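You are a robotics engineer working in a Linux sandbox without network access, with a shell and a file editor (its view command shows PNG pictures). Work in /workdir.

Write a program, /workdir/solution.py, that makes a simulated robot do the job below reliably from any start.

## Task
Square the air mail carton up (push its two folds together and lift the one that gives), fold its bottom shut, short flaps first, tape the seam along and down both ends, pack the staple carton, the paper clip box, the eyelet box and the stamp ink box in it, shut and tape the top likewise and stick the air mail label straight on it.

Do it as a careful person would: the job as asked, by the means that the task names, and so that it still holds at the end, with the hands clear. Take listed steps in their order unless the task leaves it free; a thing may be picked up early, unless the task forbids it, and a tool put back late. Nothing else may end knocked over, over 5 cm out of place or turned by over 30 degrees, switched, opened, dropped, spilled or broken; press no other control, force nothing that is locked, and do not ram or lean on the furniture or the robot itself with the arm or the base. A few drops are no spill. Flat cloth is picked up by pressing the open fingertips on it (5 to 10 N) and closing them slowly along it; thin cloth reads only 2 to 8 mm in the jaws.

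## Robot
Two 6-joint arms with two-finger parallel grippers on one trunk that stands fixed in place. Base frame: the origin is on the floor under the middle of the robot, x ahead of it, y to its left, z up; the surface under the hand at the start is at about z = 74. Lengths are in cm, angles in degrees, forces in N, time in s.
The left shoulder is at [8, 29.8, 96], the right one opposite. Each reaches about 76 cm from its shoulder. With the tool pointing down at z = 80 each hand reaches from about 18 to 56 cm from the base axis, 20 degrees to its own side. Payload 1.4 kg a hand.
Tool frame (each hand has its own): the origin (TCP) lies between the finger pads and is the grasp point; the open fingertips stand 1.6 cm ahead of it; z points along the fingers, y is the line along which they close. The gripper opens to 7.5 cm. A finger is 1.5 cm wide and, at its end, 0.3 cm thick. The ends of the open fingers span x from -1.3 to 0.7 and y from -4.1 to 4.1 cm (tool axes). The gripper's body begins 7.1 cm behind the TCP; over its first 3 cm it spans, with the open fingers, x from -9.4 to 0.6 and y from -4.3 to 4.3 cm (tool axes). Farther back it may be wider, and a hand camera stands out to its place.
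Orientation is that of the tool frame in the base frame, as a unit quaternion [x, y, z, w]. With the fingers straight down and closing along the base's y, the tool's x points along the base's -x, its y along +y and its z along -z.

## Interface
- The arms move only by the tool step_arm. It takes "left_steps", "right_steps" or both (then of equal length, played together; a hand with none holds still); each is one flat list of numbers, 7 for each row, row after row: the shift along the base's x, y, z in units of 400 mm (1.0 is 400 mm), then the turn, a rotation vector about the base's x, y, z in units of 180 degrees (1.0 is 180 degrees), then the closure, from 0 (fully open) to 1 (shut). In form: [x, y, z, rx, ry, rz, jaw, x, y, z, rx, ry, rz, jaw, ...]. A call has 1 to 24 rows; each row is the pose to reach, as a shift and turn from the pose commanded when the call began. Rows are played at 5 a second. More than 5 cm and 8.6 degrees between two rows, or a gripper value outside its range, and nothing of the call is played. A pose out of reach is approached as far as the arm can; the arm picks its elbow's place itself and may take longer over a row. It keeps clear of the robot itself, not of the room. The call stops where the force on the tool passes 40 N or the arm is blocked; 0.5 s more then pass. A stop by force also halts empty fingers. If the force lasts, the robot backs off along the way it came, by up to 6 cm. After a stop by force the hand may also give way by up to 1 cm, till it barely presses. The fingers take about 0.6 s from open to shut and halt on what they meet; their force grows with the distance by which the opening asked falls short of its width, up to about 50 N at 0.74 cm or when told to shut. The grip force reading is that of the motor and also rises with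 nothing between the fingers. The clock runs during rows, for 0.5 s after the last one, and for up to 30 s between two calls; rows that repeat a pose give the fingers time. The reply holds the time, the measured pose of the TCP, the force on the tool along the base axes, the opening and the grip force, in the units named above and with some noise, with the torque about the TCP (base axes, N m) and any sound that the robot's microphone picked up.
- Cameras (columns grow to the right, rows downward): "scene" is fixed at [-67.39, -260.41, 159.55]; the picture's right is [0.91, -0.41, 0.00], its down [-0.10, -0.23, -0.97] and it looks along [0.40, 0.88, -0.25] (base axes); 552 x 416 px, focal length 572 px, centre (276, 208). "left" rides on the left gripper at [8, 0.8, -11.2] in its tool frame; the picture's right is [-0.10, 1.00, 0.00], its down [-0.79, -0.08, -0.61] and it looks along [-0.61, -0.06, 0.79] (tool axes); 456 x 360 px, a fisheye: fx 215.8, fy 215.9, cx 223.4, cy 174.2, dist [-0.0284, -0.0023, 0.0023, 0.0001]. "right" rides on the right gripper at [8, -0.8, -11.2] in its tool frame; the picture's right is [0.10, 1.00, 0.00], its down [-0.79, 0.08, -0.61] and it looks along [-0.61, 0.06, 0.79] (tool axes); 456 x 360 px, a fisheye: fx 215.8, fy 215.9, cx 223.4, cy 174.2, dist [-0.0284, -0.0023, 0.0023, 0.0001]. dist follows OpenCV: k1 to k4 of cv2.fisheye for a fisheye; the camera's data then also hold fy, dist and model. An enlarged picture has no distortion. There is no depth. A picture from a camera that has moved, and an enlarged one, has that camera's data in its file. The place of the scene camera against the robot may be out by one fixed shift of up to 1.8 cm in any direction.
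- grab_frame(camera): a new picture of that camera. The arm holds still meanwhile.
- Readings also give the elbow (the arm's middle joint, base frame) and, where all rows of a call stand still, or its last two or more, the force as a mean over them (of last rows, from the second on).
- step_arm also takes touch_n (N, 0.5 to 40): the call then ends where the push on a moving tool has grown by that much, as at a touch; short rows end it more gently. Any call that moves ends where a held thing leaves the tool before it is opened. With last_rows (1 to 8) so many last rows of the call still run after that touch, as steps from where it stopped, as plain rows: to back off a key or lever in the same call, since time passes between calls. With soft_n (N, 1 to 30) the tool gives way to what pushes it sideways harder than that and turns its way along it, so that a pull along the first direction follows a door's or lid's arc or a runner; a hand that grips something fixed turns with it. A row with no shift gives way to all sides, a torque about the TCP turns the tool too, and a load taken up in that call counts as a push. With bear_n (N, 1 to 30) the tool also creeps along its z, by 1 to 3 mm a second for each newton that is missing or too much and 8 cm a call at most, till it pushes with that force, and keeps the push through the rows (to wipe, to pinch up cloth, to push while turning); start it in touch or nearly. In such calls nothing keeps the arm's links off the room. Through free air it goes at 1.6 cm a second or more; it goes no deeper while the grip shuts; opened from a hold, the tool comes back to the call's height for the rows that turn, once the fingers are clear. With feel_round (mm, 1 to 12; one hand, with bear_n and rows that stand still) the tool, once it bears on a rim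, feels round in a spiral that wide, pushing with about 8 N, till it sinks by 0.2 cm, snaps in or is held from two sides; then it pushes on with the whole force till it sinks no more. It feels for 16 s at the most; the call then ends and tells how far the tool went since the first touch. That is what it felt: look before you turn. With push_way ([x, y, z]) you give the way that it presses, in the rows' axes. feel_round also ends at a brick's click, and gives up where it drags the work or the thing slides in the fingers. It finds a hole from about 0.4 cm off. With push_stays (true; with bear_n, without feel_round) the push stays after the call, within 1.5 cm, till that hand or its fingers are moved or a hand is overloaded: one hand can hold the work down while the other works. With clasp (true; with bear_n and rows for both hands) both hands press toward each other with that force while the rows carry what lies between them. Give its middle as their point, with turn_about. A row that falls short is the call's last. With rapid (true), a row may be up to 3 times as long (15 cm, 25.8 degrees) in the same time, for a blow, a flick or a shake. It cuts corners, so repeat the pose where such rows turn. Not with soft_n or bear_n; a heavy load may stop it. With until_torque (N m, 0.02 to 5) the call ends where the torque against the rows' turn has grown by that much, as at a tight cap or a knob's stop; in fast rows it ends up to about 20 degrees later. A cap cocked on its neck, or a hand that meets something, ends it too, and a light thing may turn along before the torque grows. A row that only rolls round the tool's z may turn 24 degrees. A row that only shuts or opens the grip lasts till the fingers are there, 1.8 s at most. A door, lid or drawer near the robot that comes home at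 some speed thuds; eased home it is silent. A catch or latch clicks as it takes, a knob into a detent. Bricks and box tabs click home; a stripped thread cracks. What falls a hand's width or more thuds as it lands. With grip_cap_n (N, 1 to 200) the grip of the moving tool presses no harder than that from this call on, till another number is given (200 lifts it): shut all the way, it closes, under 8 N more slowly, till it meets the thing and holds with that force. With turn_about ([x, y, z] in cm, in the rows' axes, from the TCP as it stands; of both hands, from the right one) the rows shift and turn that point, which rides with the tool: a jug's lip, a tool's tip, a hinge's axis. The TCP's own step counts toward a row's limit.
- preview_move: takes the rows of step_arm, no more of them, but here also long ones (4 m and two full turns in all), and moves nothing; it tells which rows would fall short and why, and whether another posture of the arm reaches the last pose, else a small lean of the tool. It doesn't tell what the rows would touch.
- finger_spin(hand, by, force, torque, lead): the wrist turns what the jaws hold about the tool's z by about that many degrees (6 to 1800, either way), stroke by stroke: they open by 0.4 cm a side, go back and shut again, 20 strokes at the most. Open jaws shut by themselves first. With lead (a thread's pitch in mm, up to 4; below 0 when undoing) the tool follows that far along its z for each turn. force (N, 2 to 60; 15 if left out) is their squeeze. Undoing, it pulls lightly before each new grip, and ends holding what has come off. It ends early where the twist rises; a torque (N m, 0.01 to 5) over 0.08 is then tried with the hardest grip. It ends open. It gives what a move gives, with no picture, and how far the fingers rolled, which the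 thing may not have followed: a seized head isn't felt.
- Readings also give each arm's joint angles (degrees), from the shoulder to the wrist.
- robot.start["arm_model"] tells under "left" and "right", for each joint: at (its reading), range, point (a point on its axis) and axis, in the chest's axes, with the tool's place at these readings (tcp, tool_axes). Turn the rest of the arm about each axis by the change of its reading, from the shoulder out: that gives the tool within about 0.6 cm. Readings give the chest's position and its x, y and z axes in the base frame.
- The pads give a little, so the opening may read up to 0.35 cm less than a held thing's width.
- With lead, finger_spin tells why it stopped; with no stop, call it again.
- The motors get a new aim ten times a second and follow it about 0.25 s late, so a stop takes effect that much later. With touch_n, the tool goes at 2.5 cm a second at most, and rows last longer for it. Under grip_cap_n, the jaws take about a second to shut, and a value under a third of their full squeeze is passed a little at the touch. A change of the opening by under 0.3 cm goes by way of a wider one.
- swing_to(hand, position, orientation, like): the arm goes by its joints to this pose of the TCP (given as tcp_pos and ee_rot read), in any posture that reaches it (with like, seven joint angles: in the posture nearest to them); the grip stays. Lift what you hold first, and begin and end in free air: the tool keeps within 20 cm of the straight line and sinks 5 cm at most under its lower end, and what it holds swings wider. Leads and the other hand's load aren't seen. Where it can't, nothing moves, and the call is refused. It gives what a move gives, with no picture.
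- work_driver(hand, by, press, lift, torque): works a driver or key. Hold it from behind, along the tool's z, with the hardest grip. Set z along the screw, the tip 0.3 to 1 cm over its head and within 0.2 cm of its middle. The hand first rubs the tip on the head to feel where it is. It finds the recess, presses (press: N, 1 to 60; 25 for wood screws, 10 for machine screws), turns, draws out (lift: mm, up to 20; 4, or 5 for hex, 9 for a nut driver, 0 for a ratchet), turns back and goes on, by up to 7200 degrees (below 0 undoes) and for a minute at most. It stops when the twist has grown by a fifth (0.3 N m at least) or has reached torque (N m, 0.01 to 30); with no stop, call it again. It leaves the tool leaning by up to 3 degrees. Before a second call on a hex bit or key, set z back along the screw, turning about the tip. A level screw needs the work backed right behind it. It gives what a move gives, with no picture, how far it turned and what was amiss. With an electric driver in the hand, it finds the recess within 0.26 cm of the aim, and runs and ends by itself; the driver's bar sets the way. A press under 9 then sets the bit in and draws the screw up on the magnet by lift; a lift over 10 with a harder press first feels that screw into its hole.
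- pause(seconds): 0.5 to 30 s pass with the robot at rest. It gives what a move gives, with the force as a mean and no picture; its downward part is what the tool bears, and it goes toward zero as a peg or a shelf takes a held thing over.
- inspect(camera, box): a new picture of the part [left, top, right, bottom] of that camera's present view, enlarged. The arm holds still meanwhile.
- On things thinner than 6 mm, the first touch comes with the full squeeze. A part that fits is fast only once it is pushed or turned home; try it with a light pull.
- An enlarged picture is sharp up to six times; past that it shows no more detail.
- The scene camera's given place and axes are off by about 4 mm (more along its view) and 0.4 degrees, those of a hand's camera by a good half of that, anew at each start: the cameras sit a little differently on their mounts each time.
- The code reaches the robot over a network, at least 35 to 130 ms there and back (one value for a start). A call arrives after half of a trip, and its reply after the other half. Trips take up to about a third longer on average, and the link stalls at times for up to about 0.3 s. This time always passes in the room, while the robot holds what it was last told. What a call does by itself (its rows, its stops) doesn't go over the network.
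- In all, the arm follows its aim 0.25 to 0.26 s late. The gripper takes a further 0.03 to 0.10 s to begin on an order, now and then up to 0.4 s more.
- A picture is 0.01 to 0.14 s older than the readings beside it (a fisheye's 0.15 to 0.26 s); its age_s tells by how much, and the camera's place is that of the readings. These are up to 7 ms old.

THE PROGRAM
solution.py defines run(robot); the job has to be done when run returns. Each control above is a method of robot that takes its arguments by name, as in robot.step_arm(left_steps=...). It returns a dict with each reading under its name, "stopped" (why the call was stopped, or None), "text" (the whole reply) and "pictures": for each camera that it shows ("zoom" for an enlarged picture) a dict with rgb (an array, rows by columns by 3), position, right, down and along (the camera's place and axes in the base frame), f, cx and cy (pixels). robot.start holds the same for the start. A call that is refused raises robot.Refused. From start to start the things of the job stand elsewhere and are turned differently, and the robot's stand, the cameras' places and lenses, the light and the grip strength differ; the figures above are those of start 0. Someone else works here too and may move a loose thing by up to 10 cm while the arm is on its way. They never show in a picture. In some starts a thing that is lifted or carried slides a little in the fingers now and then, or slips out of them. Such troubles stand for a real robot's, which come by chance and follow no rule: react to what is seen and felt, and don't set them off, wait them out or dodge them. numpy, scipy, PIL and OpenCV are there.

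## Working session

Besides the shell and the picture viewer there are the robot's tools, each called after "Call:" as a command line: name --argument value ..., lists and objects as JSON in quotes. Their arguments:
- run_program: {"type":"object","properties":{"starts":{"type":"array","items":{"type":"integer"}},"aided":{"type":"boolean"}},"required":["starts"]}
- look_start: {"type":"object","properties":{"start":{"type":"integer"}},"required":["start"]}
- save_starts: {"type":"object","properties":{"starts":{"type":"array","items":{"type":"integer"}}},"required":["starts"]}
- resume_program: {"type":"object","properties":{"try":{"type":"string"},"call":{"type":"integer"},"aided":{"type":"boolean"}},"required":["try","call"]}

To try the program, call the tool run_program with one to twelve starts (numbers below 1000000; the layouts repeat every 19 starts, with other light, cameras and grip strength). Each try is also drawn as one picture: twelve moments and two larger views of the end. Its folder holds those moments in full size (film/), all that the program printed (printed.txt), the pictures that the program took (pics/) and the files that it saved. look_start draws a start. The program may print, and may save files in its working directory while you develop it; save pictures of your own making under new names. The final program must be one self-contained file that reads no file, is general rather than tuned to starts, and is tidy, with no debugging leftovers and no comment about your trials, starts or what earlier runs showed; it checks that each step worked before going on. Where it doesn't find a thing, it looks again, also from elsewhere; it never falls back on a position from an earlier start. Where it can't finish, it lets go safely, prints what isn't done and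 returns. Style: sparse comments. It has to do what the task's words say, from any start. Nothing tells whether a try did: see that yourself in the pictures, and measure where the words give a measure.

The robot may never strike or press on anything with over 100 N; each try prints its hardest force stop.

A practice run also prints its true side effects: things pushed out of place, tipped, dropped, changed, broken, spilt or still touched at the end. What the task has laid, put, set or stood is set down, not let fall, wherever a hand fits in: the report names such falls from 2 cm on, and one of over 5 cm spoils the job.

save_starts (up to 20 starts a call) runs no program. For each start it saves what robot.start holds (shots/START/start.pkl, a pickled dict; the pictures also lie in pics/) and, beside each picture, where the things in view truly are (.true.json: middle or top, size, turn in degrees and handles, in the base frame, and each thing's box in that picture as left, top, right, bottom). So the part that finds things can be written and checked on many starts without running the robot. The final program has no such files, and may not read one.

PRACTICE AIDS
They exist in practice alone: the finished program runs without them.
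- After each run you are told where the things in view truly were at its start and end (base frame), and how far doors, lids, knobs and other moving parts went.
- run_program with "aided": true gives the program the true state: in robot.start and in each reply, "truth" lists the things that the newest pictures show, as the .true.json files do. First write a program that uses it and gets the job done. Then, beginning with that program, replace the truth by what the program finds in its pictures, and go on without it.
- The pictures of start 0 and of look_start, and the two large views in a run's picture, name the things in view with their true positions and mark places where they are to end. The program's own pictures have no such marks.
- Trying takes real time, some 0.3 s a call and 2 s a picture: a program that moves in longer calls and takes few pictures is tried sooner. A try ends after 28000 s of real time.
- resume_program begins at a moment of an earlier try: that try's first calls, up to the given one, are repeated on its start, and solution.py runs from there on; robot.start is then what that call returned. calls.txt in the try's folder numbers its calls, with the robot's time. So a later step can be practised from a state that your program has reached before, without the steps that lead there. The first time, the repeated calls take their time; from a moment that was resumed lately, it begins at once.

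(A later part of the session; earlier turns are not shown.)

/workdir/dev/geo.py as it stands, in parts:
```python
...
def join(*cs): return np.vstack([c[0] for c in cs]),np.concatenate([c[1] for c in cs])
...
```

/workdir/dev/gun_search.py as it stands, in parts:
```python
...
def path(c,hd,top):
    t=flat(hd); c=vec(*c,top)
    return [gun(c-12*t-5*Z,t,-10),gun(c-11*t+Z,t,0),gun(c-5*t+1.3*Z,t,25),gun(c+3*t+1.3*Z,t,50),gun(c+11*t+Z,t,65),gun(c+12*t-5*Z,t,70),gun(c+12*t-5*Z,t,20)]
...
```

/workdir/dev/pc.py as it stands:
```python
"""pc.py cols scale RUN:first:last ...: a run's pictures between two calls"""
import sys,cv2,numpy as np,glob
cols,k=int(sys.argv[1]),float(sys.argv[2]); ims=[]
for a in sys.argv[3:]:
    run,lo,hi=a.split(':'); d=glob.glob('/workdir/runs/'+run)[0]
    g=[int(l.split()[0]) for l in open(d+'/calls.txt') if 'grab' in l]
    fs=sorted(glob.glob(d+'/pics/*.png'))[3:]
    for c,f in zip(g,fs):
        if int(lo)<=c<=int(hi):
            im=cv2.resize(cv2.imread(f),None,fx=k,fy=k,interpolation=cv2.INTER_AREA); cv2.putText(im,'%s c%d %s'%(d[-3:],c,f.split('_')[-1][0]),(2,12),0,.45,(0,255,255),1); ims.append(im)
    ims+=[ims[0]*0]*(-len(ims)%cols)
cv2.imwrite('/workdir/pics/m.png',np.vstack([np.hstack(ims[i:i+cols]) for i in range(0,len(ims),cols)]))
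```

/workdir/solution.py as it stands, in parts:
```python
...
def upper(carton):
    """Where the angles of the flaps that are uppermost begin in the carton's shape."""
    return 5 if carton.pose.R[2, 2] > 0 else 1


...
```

```bash
cd /workdir && python3 dev/pc.py 4 0.9 076_start265:54:88 076_start272:154:186; sed -n 1063,1345p solution.py
```

```text
# ---------------------------------------------------------------- carrying the tape gun and the boxes

GUN_BALLS = np.vstack([beads((-28, 3.15, 0), (-17, 3.15, 0), 1.5, 5), beads((-4, 2, 0), (-0.5, 0.3, 0), 2.4, 2),
                       [(*(ROLL + 3.1 * flat(a)), 2.6) for a in range(0, 360, 45)]])
GUN_MIDDLE, GUN_WEIGHT, HANDLE = vec(-12, 4.5, 0), 4.5, 2.2
FORWARD = [Pose((-22.6, 3.15, height), down(0, lean)) for lean, height in ((0, -0.5), (-8, 0.3), (10, -0.7))]
BACKWARD = Pose((-19.4, 3.15, -0.7), down(180))
GUN_GRIPS = FORWARD + [BACKWARD]
HILT, NOSE, HANDY = vec(-24.8, 3.15, -0.6), vec(1.2, 0, -2.9), vec(40, 32, TABLE)

# In the carton: the box's place along and across the seam and its tilt; the hand's lean and its place along the box.
SLOTS = {"staple carton": (2.3, 1.2, 1, -1, 2.3), "paper clip box": (-6.0, 1.8, 8.5, 31, 0.2),
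         "eyelet box": (-6.4, -3.8, -19, 34, 0.2), "stamp ink box": (1.4, -4.2, -18, -5, 0.9)}


def way_up(pose, balls, rise):
    """From the table up into the air, out from under the robot's beam first where that is needed."""
    out = max(0, 17.5 - (placed(pose, balls) @ (1, 0, 0, -1)).min()) * X
    return [pose.shifted(by) for by in ([0.3 * Z, out + 0.3 * Z] if out[0] else []) + [out + rise * Z]]


def holds(bench, hand, width):
    return abs(bench.arms.width(hand) - width) < 1


def take_up(bench, hand, name, grip, balls, weight, rise, width, **squeeze):
    """Grips the thing under the hand and lifts it; says whether it has come along."""
    arms, at = bench.arms, bench.things[name].pose @ grip
    wide, balls = arms.opening[hand], placed(grip.inv(), balls)
    if not (arms.go(hand, at.shifted(2.5 * Z), speed=14) or arms.go(hand, at, speed=4, hold=1)):
        arms.grip(hand, 0, **squeeze)
        if holds(bench, hand, width):
            bench.room.held[hand], arms.load[hand] = balls, (weight[0] * Z, grip.inv() @ weight[1])
            arms.wait(0.5)
            stopped = arms.go(hand, way_up(at, balls, rise), speed=9)
            if holds(bench, hand, width):
                if not stopped:
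                    bench.carried[name], bench.grips[hand] = bench.things.pop(name), grip
                    return True
                arms.go(hand, at, speed=8)
    let_go(bench, hand, wide)
    arms.go(hand, at.shifted(rise * Z))
    return False


def let_go(bench, hand, opening):
    arms = bench.arms
    bench.room.held[hand], arms.load[hand], arms.point[hand] = NOTHING, (np.zeros(3), TIP), TIP
    arms.go(hand, arms.want[hand])
    arms.grip(hand, opening, grip_cap_n=200)


def set_down(bench, hand, name, pose, grip, rise, width, opening):
    """Carries the held thing to the pose and leaves it there; says whether it stayed in the hand so long."""
    arms, end = bench.arms, pose @ grip
    *low, high = way_up(end, bench.room.held[hand], rise)
    bench.room.travel(**{hand: high}, speed=15, spin=30)
    kept = holds(bench, hand, width)
    if kept:
        arms.go(hand, (low[-1] if low else end).shifted(2 * Z), speed=12)
        arms.go(hand, low[::-1] + [end], speed=4, hold=1)
    let_go(bench, hand, opening)
    if kept:
        arms.shift(hand, rise * Z)
    bench.things[name] = bench.carried.pop(name).at(pose)
    return kept


def drag(bench, hand, name, way, opening, press):
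    """Pulls the thing along with the fingertips as way() tells; says whether it was there to be pulled."""
    arms = bench.arms

    def stroke():
        top, pull = way(bench, name)
        points = [top + 6 * Z, top, top + pull]
        leans = [facing(hand, heading(top - (6, 30 * SIDE[hand], 0)), pitch, 0, roll)
                 for roll in (0, 70, -70) for pitch in (75, 60, 50, 42)[opening > 0:]]
        leans += [facing(hand, 0, pitch, 0, roll) for pitch in (100, 110, 120) for roll in (-45, 45, -80, 80)]
        R = bench.room.easiest(hand, leans, lambda R: [tip(p, R) for p in points], (name,), opening, 2, [BERTH])[0]
        return [tip(p, R) for p in points]

    if not bench.hover(name, lambda: {hand: stroke()[0]}, opening):
        return False
    (_, top, end), thing = stroke(), bench.things[name]
    pull = (end.p - top.p) * (1, 1, 0)
    if not arms.go(hand, [top, (top, -(press + 0.5) * Z)], speed=6, hold=1):
        arms.go(hand, (end, max(2, press - 3) * unit(pull) - press * Z), speed=5)
    arms.go(hand, [arms.want[hand].shifted(-0.7 * unit(pull)), arms.want[hand].shifted(7 * Z - unit(pull))])
    bench.things[name] = thing.at(thing.pose.shifted(0.9 * pull))
    return True


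def gun_body(gun):
    """The gun's balls, and its weight with the place of its middle."""
    side = OVER if overturned(gun) else Pose()
    return placed(side, GUN_BALLS), (GUN_WEIGHT, side @ GUN_MIDDLE)


def gun_grip(bench, grips, poses):
    """The easiest of the grips for the gun at all these poses."""
    return bench.room.easiest("right", grips, lambda grip: [(pose @ grip).shifted(z * Z) for pose in poses for z in (0, 10)],
                              but=("gun", "carton", "table"), opening=5.5, enough=2.2)


def take_gun(bench, grips, goals=()):
    """Picks the gun up; returns the grip, or None if it has been moved, leaves the hand no room or has not come along."""
    def grip():
        return gun_grip(bench, grips, [bench.things["gun"].pose, *goals])[0]

    if bench.hover("gun", lambda: {"right": (bench.things["gun"].pose @ grip()).shifted(10 * Z)}, 5.5):
        chosen, bench.gun_home = grip(), bench.gun_home or bench.things["gun"].pose
        roomy = gun_grip(bench, [chosen], [bench.things["gun"].pose])[1] > -0.3
        if roomy and take_up(bench, "right", "gun", chosen, *gun_body(bench.things["gun"]), 11, HANDLE):
            return chosen
    return None


def lay_gun(bench, goal, grip):
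    """Sets the held gun down and says whether it is then seen to lie at the goal."""
    if not (set_down(bench, "right", "gun", goal, grip, 11, HANDLE, 5.5) and bench.see("gun", bench.views(["right"]))):
        bench.seek("gun")
    return goal.near(bench.things["gun"].pose, 2.5, 10)


def tugging(bench, name):
    """Where the fingertips press on the gun's roll, and where they pull it to make room at its handle."""
    gun, obstacles = bench.things[name], bench.room.obstacles((name, "table"))
    hub, balls = gun.pose @ gun.middle, gun_body(gun)[0]

    def merit(pull):
        rooms = [clear_of(placed(gun.pose.shifted(t * pull), balls), obstacles) for t in (0.3, 0.65, 1)]
        rooms += [gun_grip(bench, GUN_GRIPS, [gun.pose.shifted(pull)])[1], *(hub + pull)[:2] - (bench.near, bench.right_end)]
        return np.minimum(rooms, (1, 2, 3, 2.2, 8, 8)).sum() - 0.03 * np.linalg.norm(hub + pull - bench.gun_park @ ROLL)

    pull = max((7 * flat(angle) for angle in range(0, 360, 20)), key=merit)
    return hub + 2.5 * Z - 0.3 * pull, pull


def reared(pose, share):
    return pose.turned(pose.R[:, 1], 55 * share, pose @ NOSE)


def turning_ways(pose):
    """The hand's ways with the handle's end: up till the gun, reared on its nose, lies along the fingers; round; down."""
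    rise = [Pose(reared(pose, share) @ HILT, pose.R @ down(0, 35 * share)) for share in np.linspace(0, 1, 6)]
    rolls = np.linspace(0, -180, 5) * np.sign(joints("right", rise[-1])[0][5])
    return (rise, [rise[-1].shifted(5 * Z) @ Pose(R=rot(Z, roll)) for roll in rolls],
            [at.shifted(0.8 * Z) @ Pose(R=rot(Z, 180)) for at in rise[::-1]])


def turning_room(bench, pose):
    obstacles = bench.room.obstacles(("gun", "table"))
    balls = placed(pose, np.vstack([GUN_BALLS, placed(OVER, GUN_BALLS)]))
    if (room := min(clear_of(balls, obstacles) - 1, *balls[:, :2].min(axis=0) - (bench.near, bench.right_end))) < 0:
        return room
    rise, roll, sink = turning_ways(pose)
    return min(room, bench.room.ease("right", [rise[0], *roll[::2], sink[-1]], obstacles, 5.5))


def turning_place(bench):
    places = lattice(np.arange(bench.near + 9, 52, 2), np.arange(-22, bench.right_end + 8, -2), range(20, 130, 8))
    return max((Pose((x, y, GUN_HEIGHT), rot(Z, yaw)) @ Pose(-ROLL) for x, y, yaw in places),
               key=lambda pose: turning_room(bench, pose))


def turn_gun_over(bench):
    """Rears the gun up in a loose grip, rolls it round in a firm one and lowers it on its other side."""
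    arms = bench.arms

    def squeeze(force):
        arms.grip("right", 0, grip_cap_n=force)
        return holds(bench, "right", HANDLE)

    if not bench.hover("gun", lambda: {"right": turning_ways(bench.things["gun"].pose)[0][0].shifted(10 * Z)}, 5.5):
        return
    pose = bench.things["gun"].pose
    rise, roll, sink = turning_ways(pose)
    if not arms.go("right", rise[0], speed=8, hold=1) and squeeze(10):
        if not arms.go("right", rise, speed=8, hold=1) and squeeze(200):
            arms.load["right"] = (GUN_WEIGHT * Z, rise[-1].inv() @ reared(pose, 1) @ OVER @ GUN_MIDDLE)
            arms.go("right", roll + sink[:1], speed=5, spin=30, hold=1)
            if squeeze(10):
                arms.load["right"] = (np.zeros(3), TIP)
                arms.go("right", sink, speed=8, hold=1)
    let_go(bench, "right", 5.5)
    arms.shift("right", -10 * arms.want["right"].R[:, 2])
    bench.seek("gun")


def ready_gun(bench, tries):
    """Pulls the gun out where its handle has too little room, more after failed tries, and turns it the right way up."""
    for more in range(9):
        pose = bench.things["gun"].pose
        if gun_grip(bench, GUN_GRIPS, [pose])[1] < min(0.6 * (tries + more) - 0.2, 1):
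            bench.gun_home = bench.gun_home or pose
            drag(bench, "right", "gun", tugging, 0.0, 6.5)
            bench.seek("gun")
        elif not overturned(bench.things["gun"]):
            return
        elif pose.near(place := turning_place(bench), 2.5, 10) or turning_room(bench, pose) > 1.5:
            turn_gun_over(bench)
        elif grip := take_gun(bench, GUN_GRIPS, [place]):
            lay_gun(bench, place, grip)
    raise Failed("the tape gun could not be laid so that it can be gripped")


def move_gun(bench, goal):
    """Takes the gun to the goal, by way of its parking place where no grip serves both ends."""
    for tries in range(7):
        ready_gun(bench, tries)
        pose = bench.things["gun"].pose
        stop = goal if pose.near(bench.gun_park, 3, 12) or gun_grip(bench, GUN_GRIPS, [pose, goal])[1] > 0.3 else bench.gun_park
        if (grip := take_gun(bench, GUN_GRIPS, [stop])) and lay_gun(bench, stop, grip) and stop is goal:
            if not overturned(bench.things["gun"]):
                return
    raise Failed("the tape gun could not be moved")


def draw_gun(bench):
    """Picks the gun up the way round that taping needs."""
    for tries in range(5):
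        ready_gun(bench, tries)
        pose = bench.things["gun"].pose
        if not pose.near(bench.gun_park, 3, 12) and gun_grip(bench, [BACKWARD], [pose])[1] < 1:
            move_gun(bench, bench.gun_park)
        if take_gun(bench, [BACKWARD]):
            return
    raise Failed("the tape gun could not be picked up")


def parking_place(bench):
    """A place aside for the gun, turned so far that it can be gripped from either end."""
    best, lane = (None, -np.inf), work_room(bench, "right")
    obstacles = bench.room.obstacles(("gun", "carton", "table"))
    places = lattice(np.arange(bench.near + 6, 50, 2), np.arange(-30, bench.right_end + 8, -2), range(25, 75, 6))
    costs = 0.02 * np.linalg.norm(places[:, :2] - (36, -38), axis=1)
    for (x, y, yaw), cost in zip(places[np.argsort(costs)], np.sort(costs)):
        pose = Pose((x, y, GUN_HEIGHT), rot(Z, yaw)) @ Pose(-ROLL)
        balls = placed(pose, GUN_BALLS)
        score = min(clear_of(balls, obstacles), apart(balls, lane) + 0.5, margin("right", pose @ BACKWARD) / 8, 2.5)
        if "carton" in bench.things:
            score = min(score, clear_of(balls, bench.things["carton"].boxes()))
        if score - cost > best[1]:
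            score = min(score, gun_grip(bench, [BACKWARD], [pose])[1], gun_grip(bench, FORWARD[:1], [pose])[1])
            best = max(best, (pose, score - cost), key=lambda pair: pair[1])
    return best[0]


def box_opening(thing):
    return min(OPEN, thing.shape[1] + 2.8)


def box_balls(thing):
    length, width, height = thing.shape
    return beads((-length / 3, 0, height / 2), (length / 3, 0, height / 2), width / 2, 3)


def seek_boxes(bench, name):
    """Looks for the box, and at the others, which it may have struck."""
    views = bench.seek(name)
    for other in BOXES.keys() & bench.things.keys() - {name}:
        bench.see(other, views, yaws=range(-90, 90, 15))


def box_grips(thing, lean, along, skew=0, tilt=0):
    """A grip across the box from either end."""
    height = max(thing.shape[2] - 1.7, 0.8) + 0.06 * abs(tilt)
    return [Pose(R=rot(Z, end)) @ tip(vec(along, 0, height), down(skew, lean) @ rot(X, tilt)) for end in (0, 180)]


def easiest_grip(bench, name, thing, grips):
    low = (name, "table") + ("carton",) * int(bench.things["carton"].shape[0] < 45)
    return bench.room.easiest("left", grips, lambda grip: [(thing.pose @ grip).shifted(z * Z) for z in (0.3, 7)],
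                              but=low, opening=box_opening(thing), enough=1.8, also=[BERTH])


def packing_grip(bench, name, thing):
    return easiest_grip(bench, name, thing, box_grips(thing, *SLOTS[name][3:]))


def any_grip(bench, name, thing):
    """The most upright grip that has room, and that room."""
    slants = itertools.product((0, 15, -15, 30, 40, 48), (0, 15, -15), (0, 8, -8))
```

View /workdir/pics/m.png

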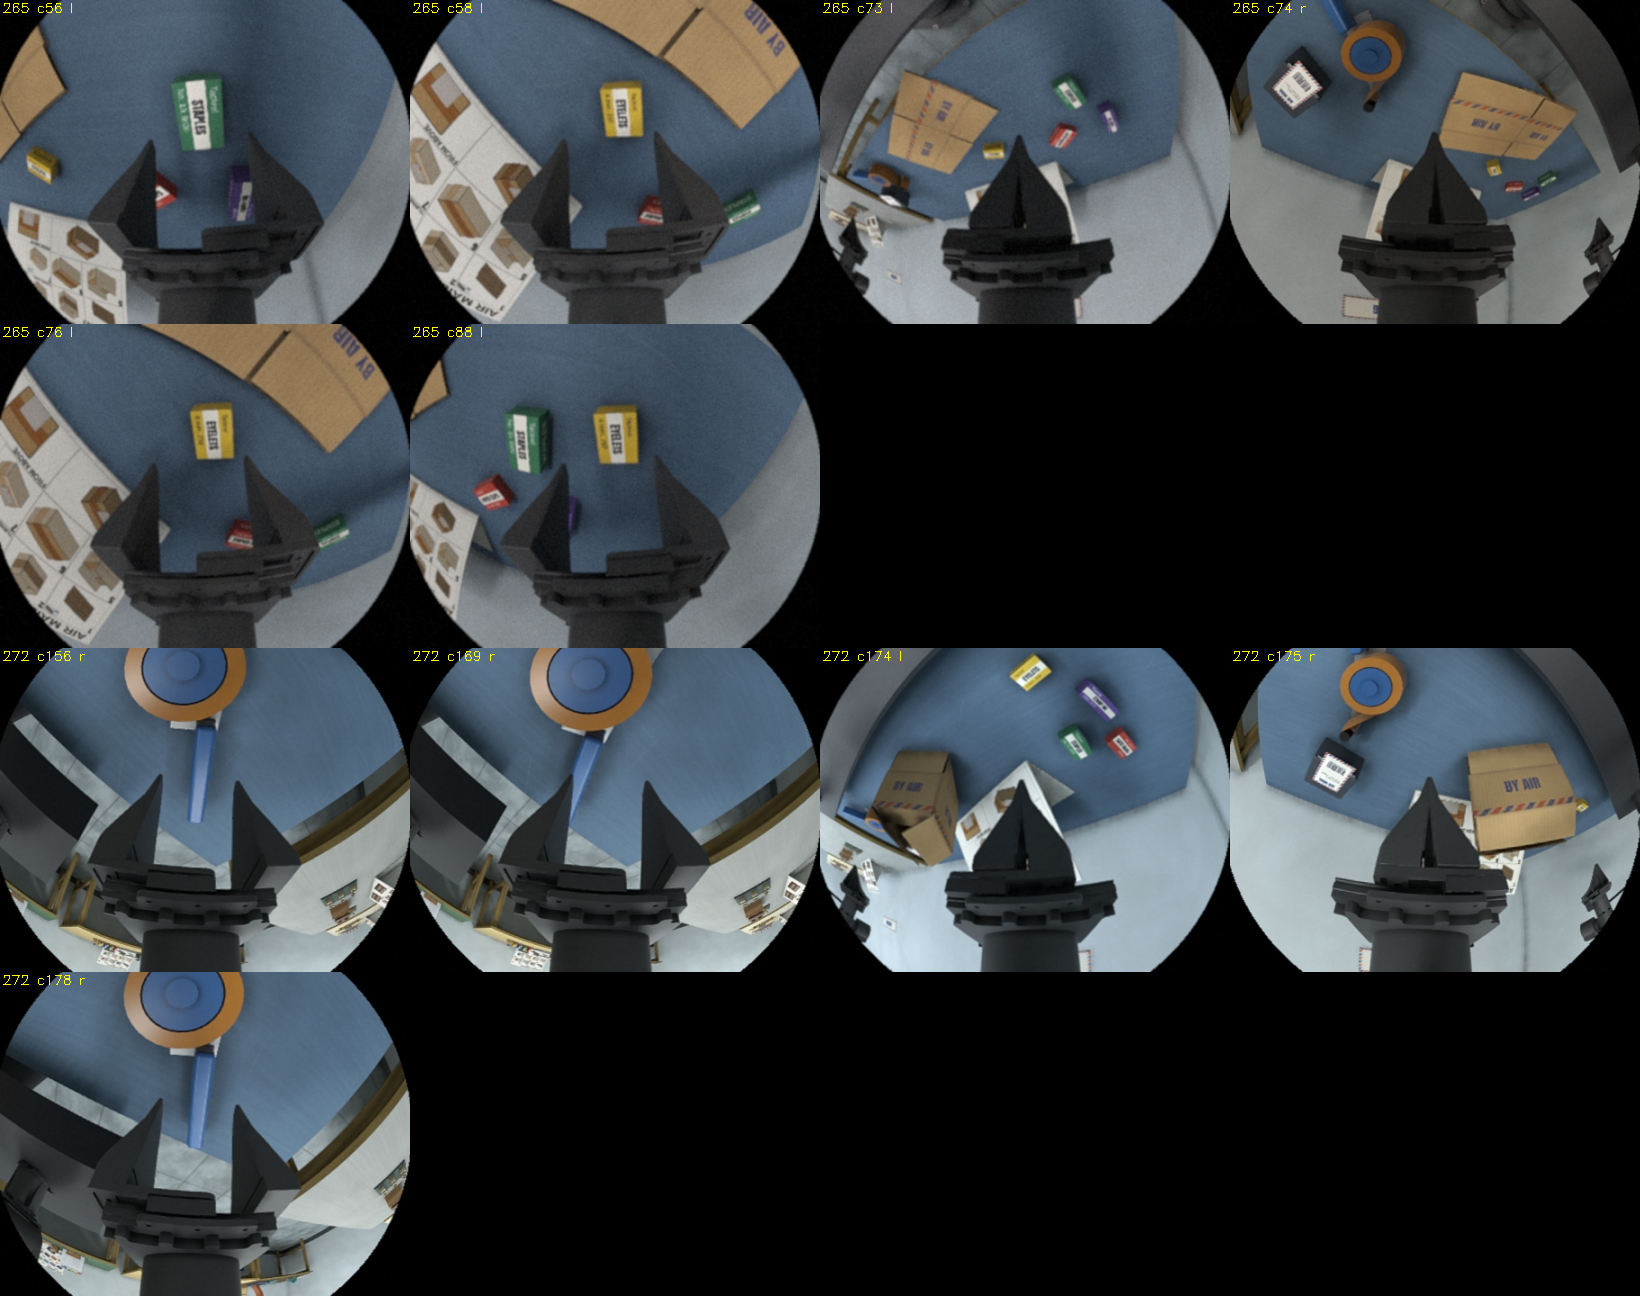

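```bash
cd /workdir && sed -n 215,344p solution.py; python3 - <<'E'
for r in ('076_start266','072_start247','073_start247'):
    import os
    p='/workdir/runs/%s/calls.txt'%r
    if not os.path.exists(p): continue
    L=[l.split() for l in open(p)]; t=[0]+[float(l[1]) for l in L]
    print(r)
    print(' '.join('%s%s%s'%('[%d]'%(i+1) if i%20==0 else '', 'g' if l[3][0]=='g' else l[3][0].upper(), '' if l[3][0]=='g' else '%.1f'%(t[i+1]-t[i])) for i,l in enumerate(L)))
E
```

```text
            levers = np.cross(axes, reached @ point - places) * ((q > LIMITS[:, 0]) & (q < LIMITS[:, 1]))[:, None]
            q = q + np.degrees(levers @ np.linalg.solve(levers.T @ levers + 9 * np.eye(3), miss))
        return reached


def bridge(before, row, stride):
    """The row of commands, led up to by as many rows as strides of this length need."""
    parts = max(int(max(np.divide(before[h].gap(row[h]), (stride, 8.5)))) + 1 for h in row)
    return [{h: before[h].toward(row[h], (k + 1) / parts) for h in row} for k in range(parts)]


class Arms:
    """Moves both arms. A waypoint is a pose, or a pose and the force that the hand is to exert there."""

    def __init__(self, robot):
        self.robot = robot
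        self.last = robot.start
        self.flaws = {h: Flaws(h) for h in HANDS}
        self.want = {h: self.pose(h) for h in HANDS}
        self.told = {h: self.read(h) for h in HANDS}
        self.trail = {h: joints(h, self.read(h))[0] for h in HANDS}
        self.push = {h: np.zeros(3) for h in HANDS}
        self.point = {h: TIP for h in HANDS}
        self.load = {h: (np.zeros(3), TIP) for h in HANDS}
        self.opening = {h: OPEN for h in HANDS}
        self.lost = set()

    def read(self, hand):
        return Pose(self.last[hand + "_tcp_pos"], Rotation.from_quat(self.last[hand + "_ee_rot"]).as_matrix())

    def pose(self, hand):
        return self.flaws[hand].true(self.read(hand))

    def tip(self, hand):
        return self.pose(hand) @ TIP

    def width(self, hand):
        return self.last[hand + "_gripper_width"]

    def wait(self, seconds=0.5):
        self.last = self.robot.pause(seconds=seconds)

    def move(self, left=None, right=None, speed=20.0, spin=40.0, opening=None, hold=0, **options):
        """Go through one waypoint or a list of them a hand; returns why that was cut short, or None."""
        paths = {h: p if isinstance(p, list) else [p] for h, p in zip(HANDS, (left, right)) if p is not None}
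        legs = max(len(p) for p in paths.values())
        for h, p in paths.items():
            p = [w if isinstance(w, tuple) else (w, np.zeros(3)) for w in p]
            paths[h] = [(self.want[h], self.push[h])] + p + p[-1:] * (legs - len(p))
            asked = opening.get(h) if isinstance(opening, dict) else opening
            self.opening[h] = self.opening[h] if asked is None else asked

        def lasts(a, b):
            far, angle = a[0].gap(b[0])
            return max(far / speed, angle / spin, np.linalg.norm(b[1] - a[1]) / (3 * speed), 1e-6)

        ends = np.cumsum([0] + [max(lasts(p[i], p[i + 1]) for p in paths.values()) for i in range(legs)])
        marks = [0.0]
        for end in ends[1:]:
            if end - marks[-1] > 0.12 or end == ends[-1]:
                marks += list(np.linspace(marks[-1], end, max(int(np.ceil((end - marks[-1]) * 5 - 1e-6)), 1) + 1)[1:])
        rows = []
        for t in marks[1:] + marks[-1:] * hold:
            i = int(np.clip(np.searchsorted(ends, t - 1e-9) - 1, 0, legs - 1))
            share = min((t - ends[i]) / (ends[i + 1] - ends[i]), 1.0)
            row = {}
            for h, p in paths.items():
                push = p[i][1] + share * (p[i + 1][1] - p[i][1])
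                row[h] = self.flaws[h].command(p[i][0].toward(p[i + 1][0], share),
                                               [(push, self.point[h]), self.load[h]], self.trail[h])
            rows += bridge(rows[-1] if rows else self.told, row, 4.9)
        for h, p in paths.items():
            self.want[h], self.push[h] = p[-1]
        return self._play(rows, options)

    def _play(self, rows, options):
        while rows:
            size = -(-len(rows) // -(-len(rows) // 24))
            part, rows = {h: [row[h] for row in rows[:size]] for h in rows[0]}, rows[size:]
            steps = {h + "_steps": [float(v) for pose in poses for v in
                                    (*(pose.p - self.told[h].p) / 40, *rotvec(pose.R @ self.told[h].R.T) / 180,
                                     1 - self.opening[h] / OPEN)] for h, poses in part.items()}
            self.last = self.robot.step_arm(**steps, **options)
            self.told.update({h: poses[-1] for h, poses in part.items()})
            short = any(key.startswith(h + " hand out of reach") for h in part for key in self.last)
            why = self.last["stopped"] or ("out of reach" if short else None)
            if why:
                # An arm that merely sags under its load may be taken for blocked at a call's end.
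                sagged = "blocked" in why and any(f"row {size} ({h}" in why and self.load[h][0].any() for h in part)
                self._take_stock(part, go_on=sagged and rows)
                if not (sagged and rows):
                    return None if sagged else why
                rows[:1] = bridge(self.told, rows[0], 1.5)
        return None

    def _take_stock(self, moved, go_on):
        """A stop sets both arms' aims to where they are, so a hand that was holding something down presses anew."""
        hands = HANDS if self.last["stopped"] else moved
        pressing = {h: self.told[h] for h in hands if h not in moved and self.push[h].any()}
        self.wait(0.7)
        self.lost.update(hands)
        for h in hands:
            self.told[h] = self.flaws[h].command(self.pose(h), [self.load[h]], self.trail[h])
            if h in moved and not go_on:
                self.want[h], self.push[h] = self.pose(h), np.zeros(3)
        if pressing:
            self._play(bridge(self.told, pressing, 1.5), {})

    def astray(self, hand):
        return hand in self.lost or np.linalg.norm(self.tip(hand) - self.want[hand] @ TIP) > 1.6

    def regain(self, hand):
        """After a stop the robot's aim is only roughly known; the tool's miss in free air tells the rest."""
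        self.wait(0.7)
        pose, want, told = self.pose(hand), self.want[hand], self.told[hand]
        self.told[hand] = Pose(told.p + pose.p - want.p, pose.R @ want.R.T @ told.R)
        self.lost.discard(hand)
        self.go(hand, want, speed=8, hold=1)

    def go(self, hand, path, **options):
        return self.move(**{hand: path}, **options)

    def shift(self, hand, by, **options):
        return self.go(hand, self.want[hand].shifted(by), **options)

    def grip(self, hand, opening, **options):
        self.go(hand, (self.want[hand], self.push[hand]), opening=opening, **options)
        return self.width(hand)


076_start266
[1]S2.9 g g S1.7 g g S3.0 g g S2.5 g g S4.1 S3.5 g g S3.0 g g S3.8 [21]S3.6 g g S4.1 g g S10.5 S3.1 g S1.2 S1.5 S1.0 P1.0 S2.0 S2.8 S1.3 S1.4 S0.8 S1.8 S1.2 [41]g S2.1 S2.9 g S1.0 S1.6 S2.0 P1.0 S1.4 S2.1 S1.1 S1.4 S0.8 S1.1 S1.0 g S5.0 g S1.1 S1.5 [61]S3.0 S0.8 S1.1 S1.0 S4.9 g g S5.4 g S1.0 S1.6 S1.9 P1.1 S1.3 S4.7 S1.2 S1.4 S0.8 S0.9 S1.0 [81]g S2.9 g g S2.2 S2.6 S1.4 g g S1.5 g g S2.3 S1.8 S1.3 g g S2.2 g g [101]S1.2 S1.6 S1.7 P1.2 S2.2 S1.2 S3.4 S1.6 S2.5 S1.8 S3.2 P4.6 S3.2 S0.7 S2.9 P1.3 S1.0 P1.2 S1.0 g [121]g S5.2 g g S2.4 S5.1 S1.1 S2.2 S4.9 g g S3.0 g g S2.3 S2.7 P12.6 S2.9 S3.1 g [141]g S5.1 g g S1.5 S4.4 P8.6 S3.0 S4.1 g g S3.2 g g S1.1 S1.9 S4.4 S1.0 S1.0 S2.2 [161]g g S4.9 S4.6 g S1.2 S1.6 S1.1 P1.1 S2.0 S5.5 S5.4 P1.5 g S2.9 g g S1.2 S1.8 S1.2 [181]S1.3 g S2.0 S4.2 S4.2 S4.2 S2.4 S1.5 S3.0 S4.2 S4.8 S4.6 S2.1 S5.0 S2.0 S2.6 S5.5 S5.2 S1.3 S1.4 [201]S0.8 S1.4 S1.1 g S4.9 S4.6 g g S3.0 g g S1.1 S2.0 S4.4 S0.9 S1.0 S2.2 g g S2.9 [221]g g S4.9 g g S2.5 S5.2 S1.1 S2.4 S4.9 g g S5.1 g g S2.4 S5.2 S1.2 S2.2 S4.9 [241]g g S1.1 S2.4 g S1.3 S1.6 S2.2 P1.0 S1.4 S3.9 S3.8 g g g S2.6 S2.4 S0.8 S1.0 S3.3 [261]g S0.8 S3.9 S3.8 g S1.0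 S1.6 S2.0 P1.0 S1.4 S3.9 S3.6 g g g S2.6 S2.5 S0.8 S1.1 S3.4 [281]g S0.8 S4.9 S4.6 g S1.1 S1.5 S2.0 P1.1 S1.3 S5.0 S4.5 g g g S2.8 S2.4 S0.7 S1.0 S3.6 [301]g S0.9 S4.9 g S1.0 S1.6 S2.0 P1.0 S1.4 S5.1 g g g S2.8 S2.4 S0.8 S0.9 S3.4 g S2.9 [321]g g S3.1 P3.5 S1.8 S4.7 S4.4 g g S2.3 S2.7 P12.6 S2.8 S3.2 g g S5.2 g g S1.5 [341]S4.4 P8.6 S3.0 S5.0 g g S3.4 g g S1.1 S2.1 S4.2 S0.9 S1.0 S2.2 g g S3.1 g g [361]S5.0 S4.6 g S1.3 S1.5 S1.0 P1.1 S2.0 S4.4 S4.3 P1.6 g S3.1 g g S1.3 S1.8 S1.1 S1.2 g [381]S2.0 S4.4 S4.1 S4.2 S2.4 S1.5 S3.1 S4.2 S4.8 S4.6 S2.1 S5.2 S1.9 S2.7 S5.5 S5.2 S1.4 S1.3 S0.8 S1.8 [401]S1.2 g S5.1 S4.6 g g S3.4 g g S1.1 S2.0 S3.2 S0.9 S1.0 S2.2 g g S3.2 g g [421]S3.3 g g S1.0 S2.0 S1.4 S1.0 S1.0 S2.1 g g S4.7 S5.0 g S3.1 S0.8 S1.3 S1.3 S1.3 S1.2 [441]S0.8 S0.8 S0.8 S2.1 S2.4 g S5.1 S4.5 S4.9 S1.2 g g S2.3 S3.8 S2.0 S2.7 S3.2 S1.2 S2.6 S1.6 [461]S3.3 S3.0 S4.0 S3.7 S2.4 S4.0 g g S3.0 g S1.3 S1.5 S1.1 P1.1 S2.0 S2.7 S1.4 S1.3 S0.8 S1.4 [481]S1.2 g S2.4
073_start247
[1]S3.0 g g S1.7 g g S3.0 g g S2.5 g g S4.1 S3.7 g g S3.0 g g S3.8 [21]S3.7 g g S4.2 g g S10.6 S3.3 g S1.3 S1.7 S1.2 P1.2 S2.1 S2.7 S1.4 S1.5 S0.9 S1.8 S1.3 [41]g S2.2 S2.9 g S1.0 S1.7 S2.1 P1.1 S1.4 S2.2 S1.3 S1.4 S0.9 S1.0 S1.1 g S5.0 g S1.1 S1.6 [61]S1.9 P1.1 S1.5 S4.8 S1.3 S1.4 S0.9 S1.0 S1.1 g S3.1 g g S2.3 S2.7 S1.5 g g S1.6 g [81]g S2.3 S1.7 S1.4 g g S2.3 g g S1.3 S1.7 S2.2 S2.1 S1.2 S3.5 S1.7 S2.6 S1.9 S3.3 P4.6 [101]S3.2 S0.9 S3.0 g g S5.3 g g S2.6 S5.1 S1.2 S2.3 S5.0 g g S3.2 g g S2.3 S2.8 [121]P12.7 S2.9 S3.1 g g S5.1 g g S1.5 S4.5 P8.6 S3.2 S4.6 g g S3.3 g g S1.2 S2.1 [141]S4.4 S1.1 S1.1 S2.2 g g S5.1 S4.6 g S1.3 S1.7 S1.2 P1.2 S2.0 S5.6 S5.5 P1.6 g S3.0 g [161]g S1.3 S1.8 S1.3 S1.2 g S2.3 S4.3 S4.2 S4.3 S2.4 S1.6 S3.1 S4.3 S4.9 S4.6 S2.3 S5.0 S2.1 S2.7 [181]S5.6 S5.2 S1.5 S1.4 S0.9 S1.4 S1.3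 g S5.1 S4.7 g g S3.1 g g S1.1 S2.0 S4.5 S1.0 S1.2 [201]S2.3 g g S3.1 g g S4.9 g g S2.5 S5.3 S1.3 S2.3 S5.0 g g S5.2 g g S2.5 [221]S5.3 S1.2 S2.5 S5.0 g g S1.1 S2.5 g S1.0 S1.7 S2.0 P1.2 S1.4 S4.0 S3.6 g g g S2.6 [241]S2.5 S0.8 S1.1 S3.5 g S0.9 S3.9 S3.7 g S1.1 S1.7 S1.8 P1.1 S1.5 S3.9 S3.7 g g g S2.6 [261]S2.5 S0.8 S1.5 S3.5 g S0.9 S5.0 S4.6 g S1.1 S1.7 S2.0 P1.2 S1.4 S5.0 S4.6 g g g S2.9 [281]S2.4 S1.0 S1.0 S3.5 g S0.9 S5.0 g S1.1 S1.6 S2.1 P1.1 S1.5 S4.9 g g g S2.8 S2.4 S0.9 [301]S1.9 S3.5 g S3.0 g g S3.2 P3.6 S1.8 S4.9 S4.7 g g S2.3 S2.9 P12.7 S2.9 S3.2 g g [321]S5.2 g g S1.7 S4.5 P8.6 S3.1 S5.0 g g S3.3 g g S1.1 S2.1 S4.4 S1.1 S1.0 S2.3 g [341]g S3.0 g g S5.0 S4.6 g S1.2 S1.7 S1.2 P1.2 S2.0 S4.5 S4.3 P1.6 g S3.0 g g S1.3 [361]S1.9 S1.2 S1.3 g S2.3 S4.3 S4.3 S4.2 S2.5 S1.6 S3.1 S4.3 S4.9 S4.6 S2.2 S5.1 S2.1 S2.7 S5.2 S4.8 [381]S1.5 S1.5 S0.8 S1.1 S1.2 g S5.1 S4.6 g g S3.2 g g S1.1 S2.1 S4.0 S1.1 S1.0 S2.3 g [401]g S3.0 g g S3.3 g g S1.1 S2.1 S1.5 S1.0 S1.1 S2.2 g g S4.8 S5.2 g S3.0 S0.9 [421]S1.4 S1.3 S1.4 S0.8 S1.4 S1.0 S0.9 S2.2 S2.7 g S5.1 S4.7 S4.8 S1.3 g g S2.3 S3.9 S1.8 S2.9 [441]S3.2 S1.3 S2.7 S1.6 S3.5 S3.0 S4.1 S3.7 S2.4 S4.0 g g S3.0 g S1.5 S1.6 S1.1 P1.1 S2.1 S2.7 [461]S1.4 S1.5 S0.9 S1.6 S1.3 g S2.4
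```

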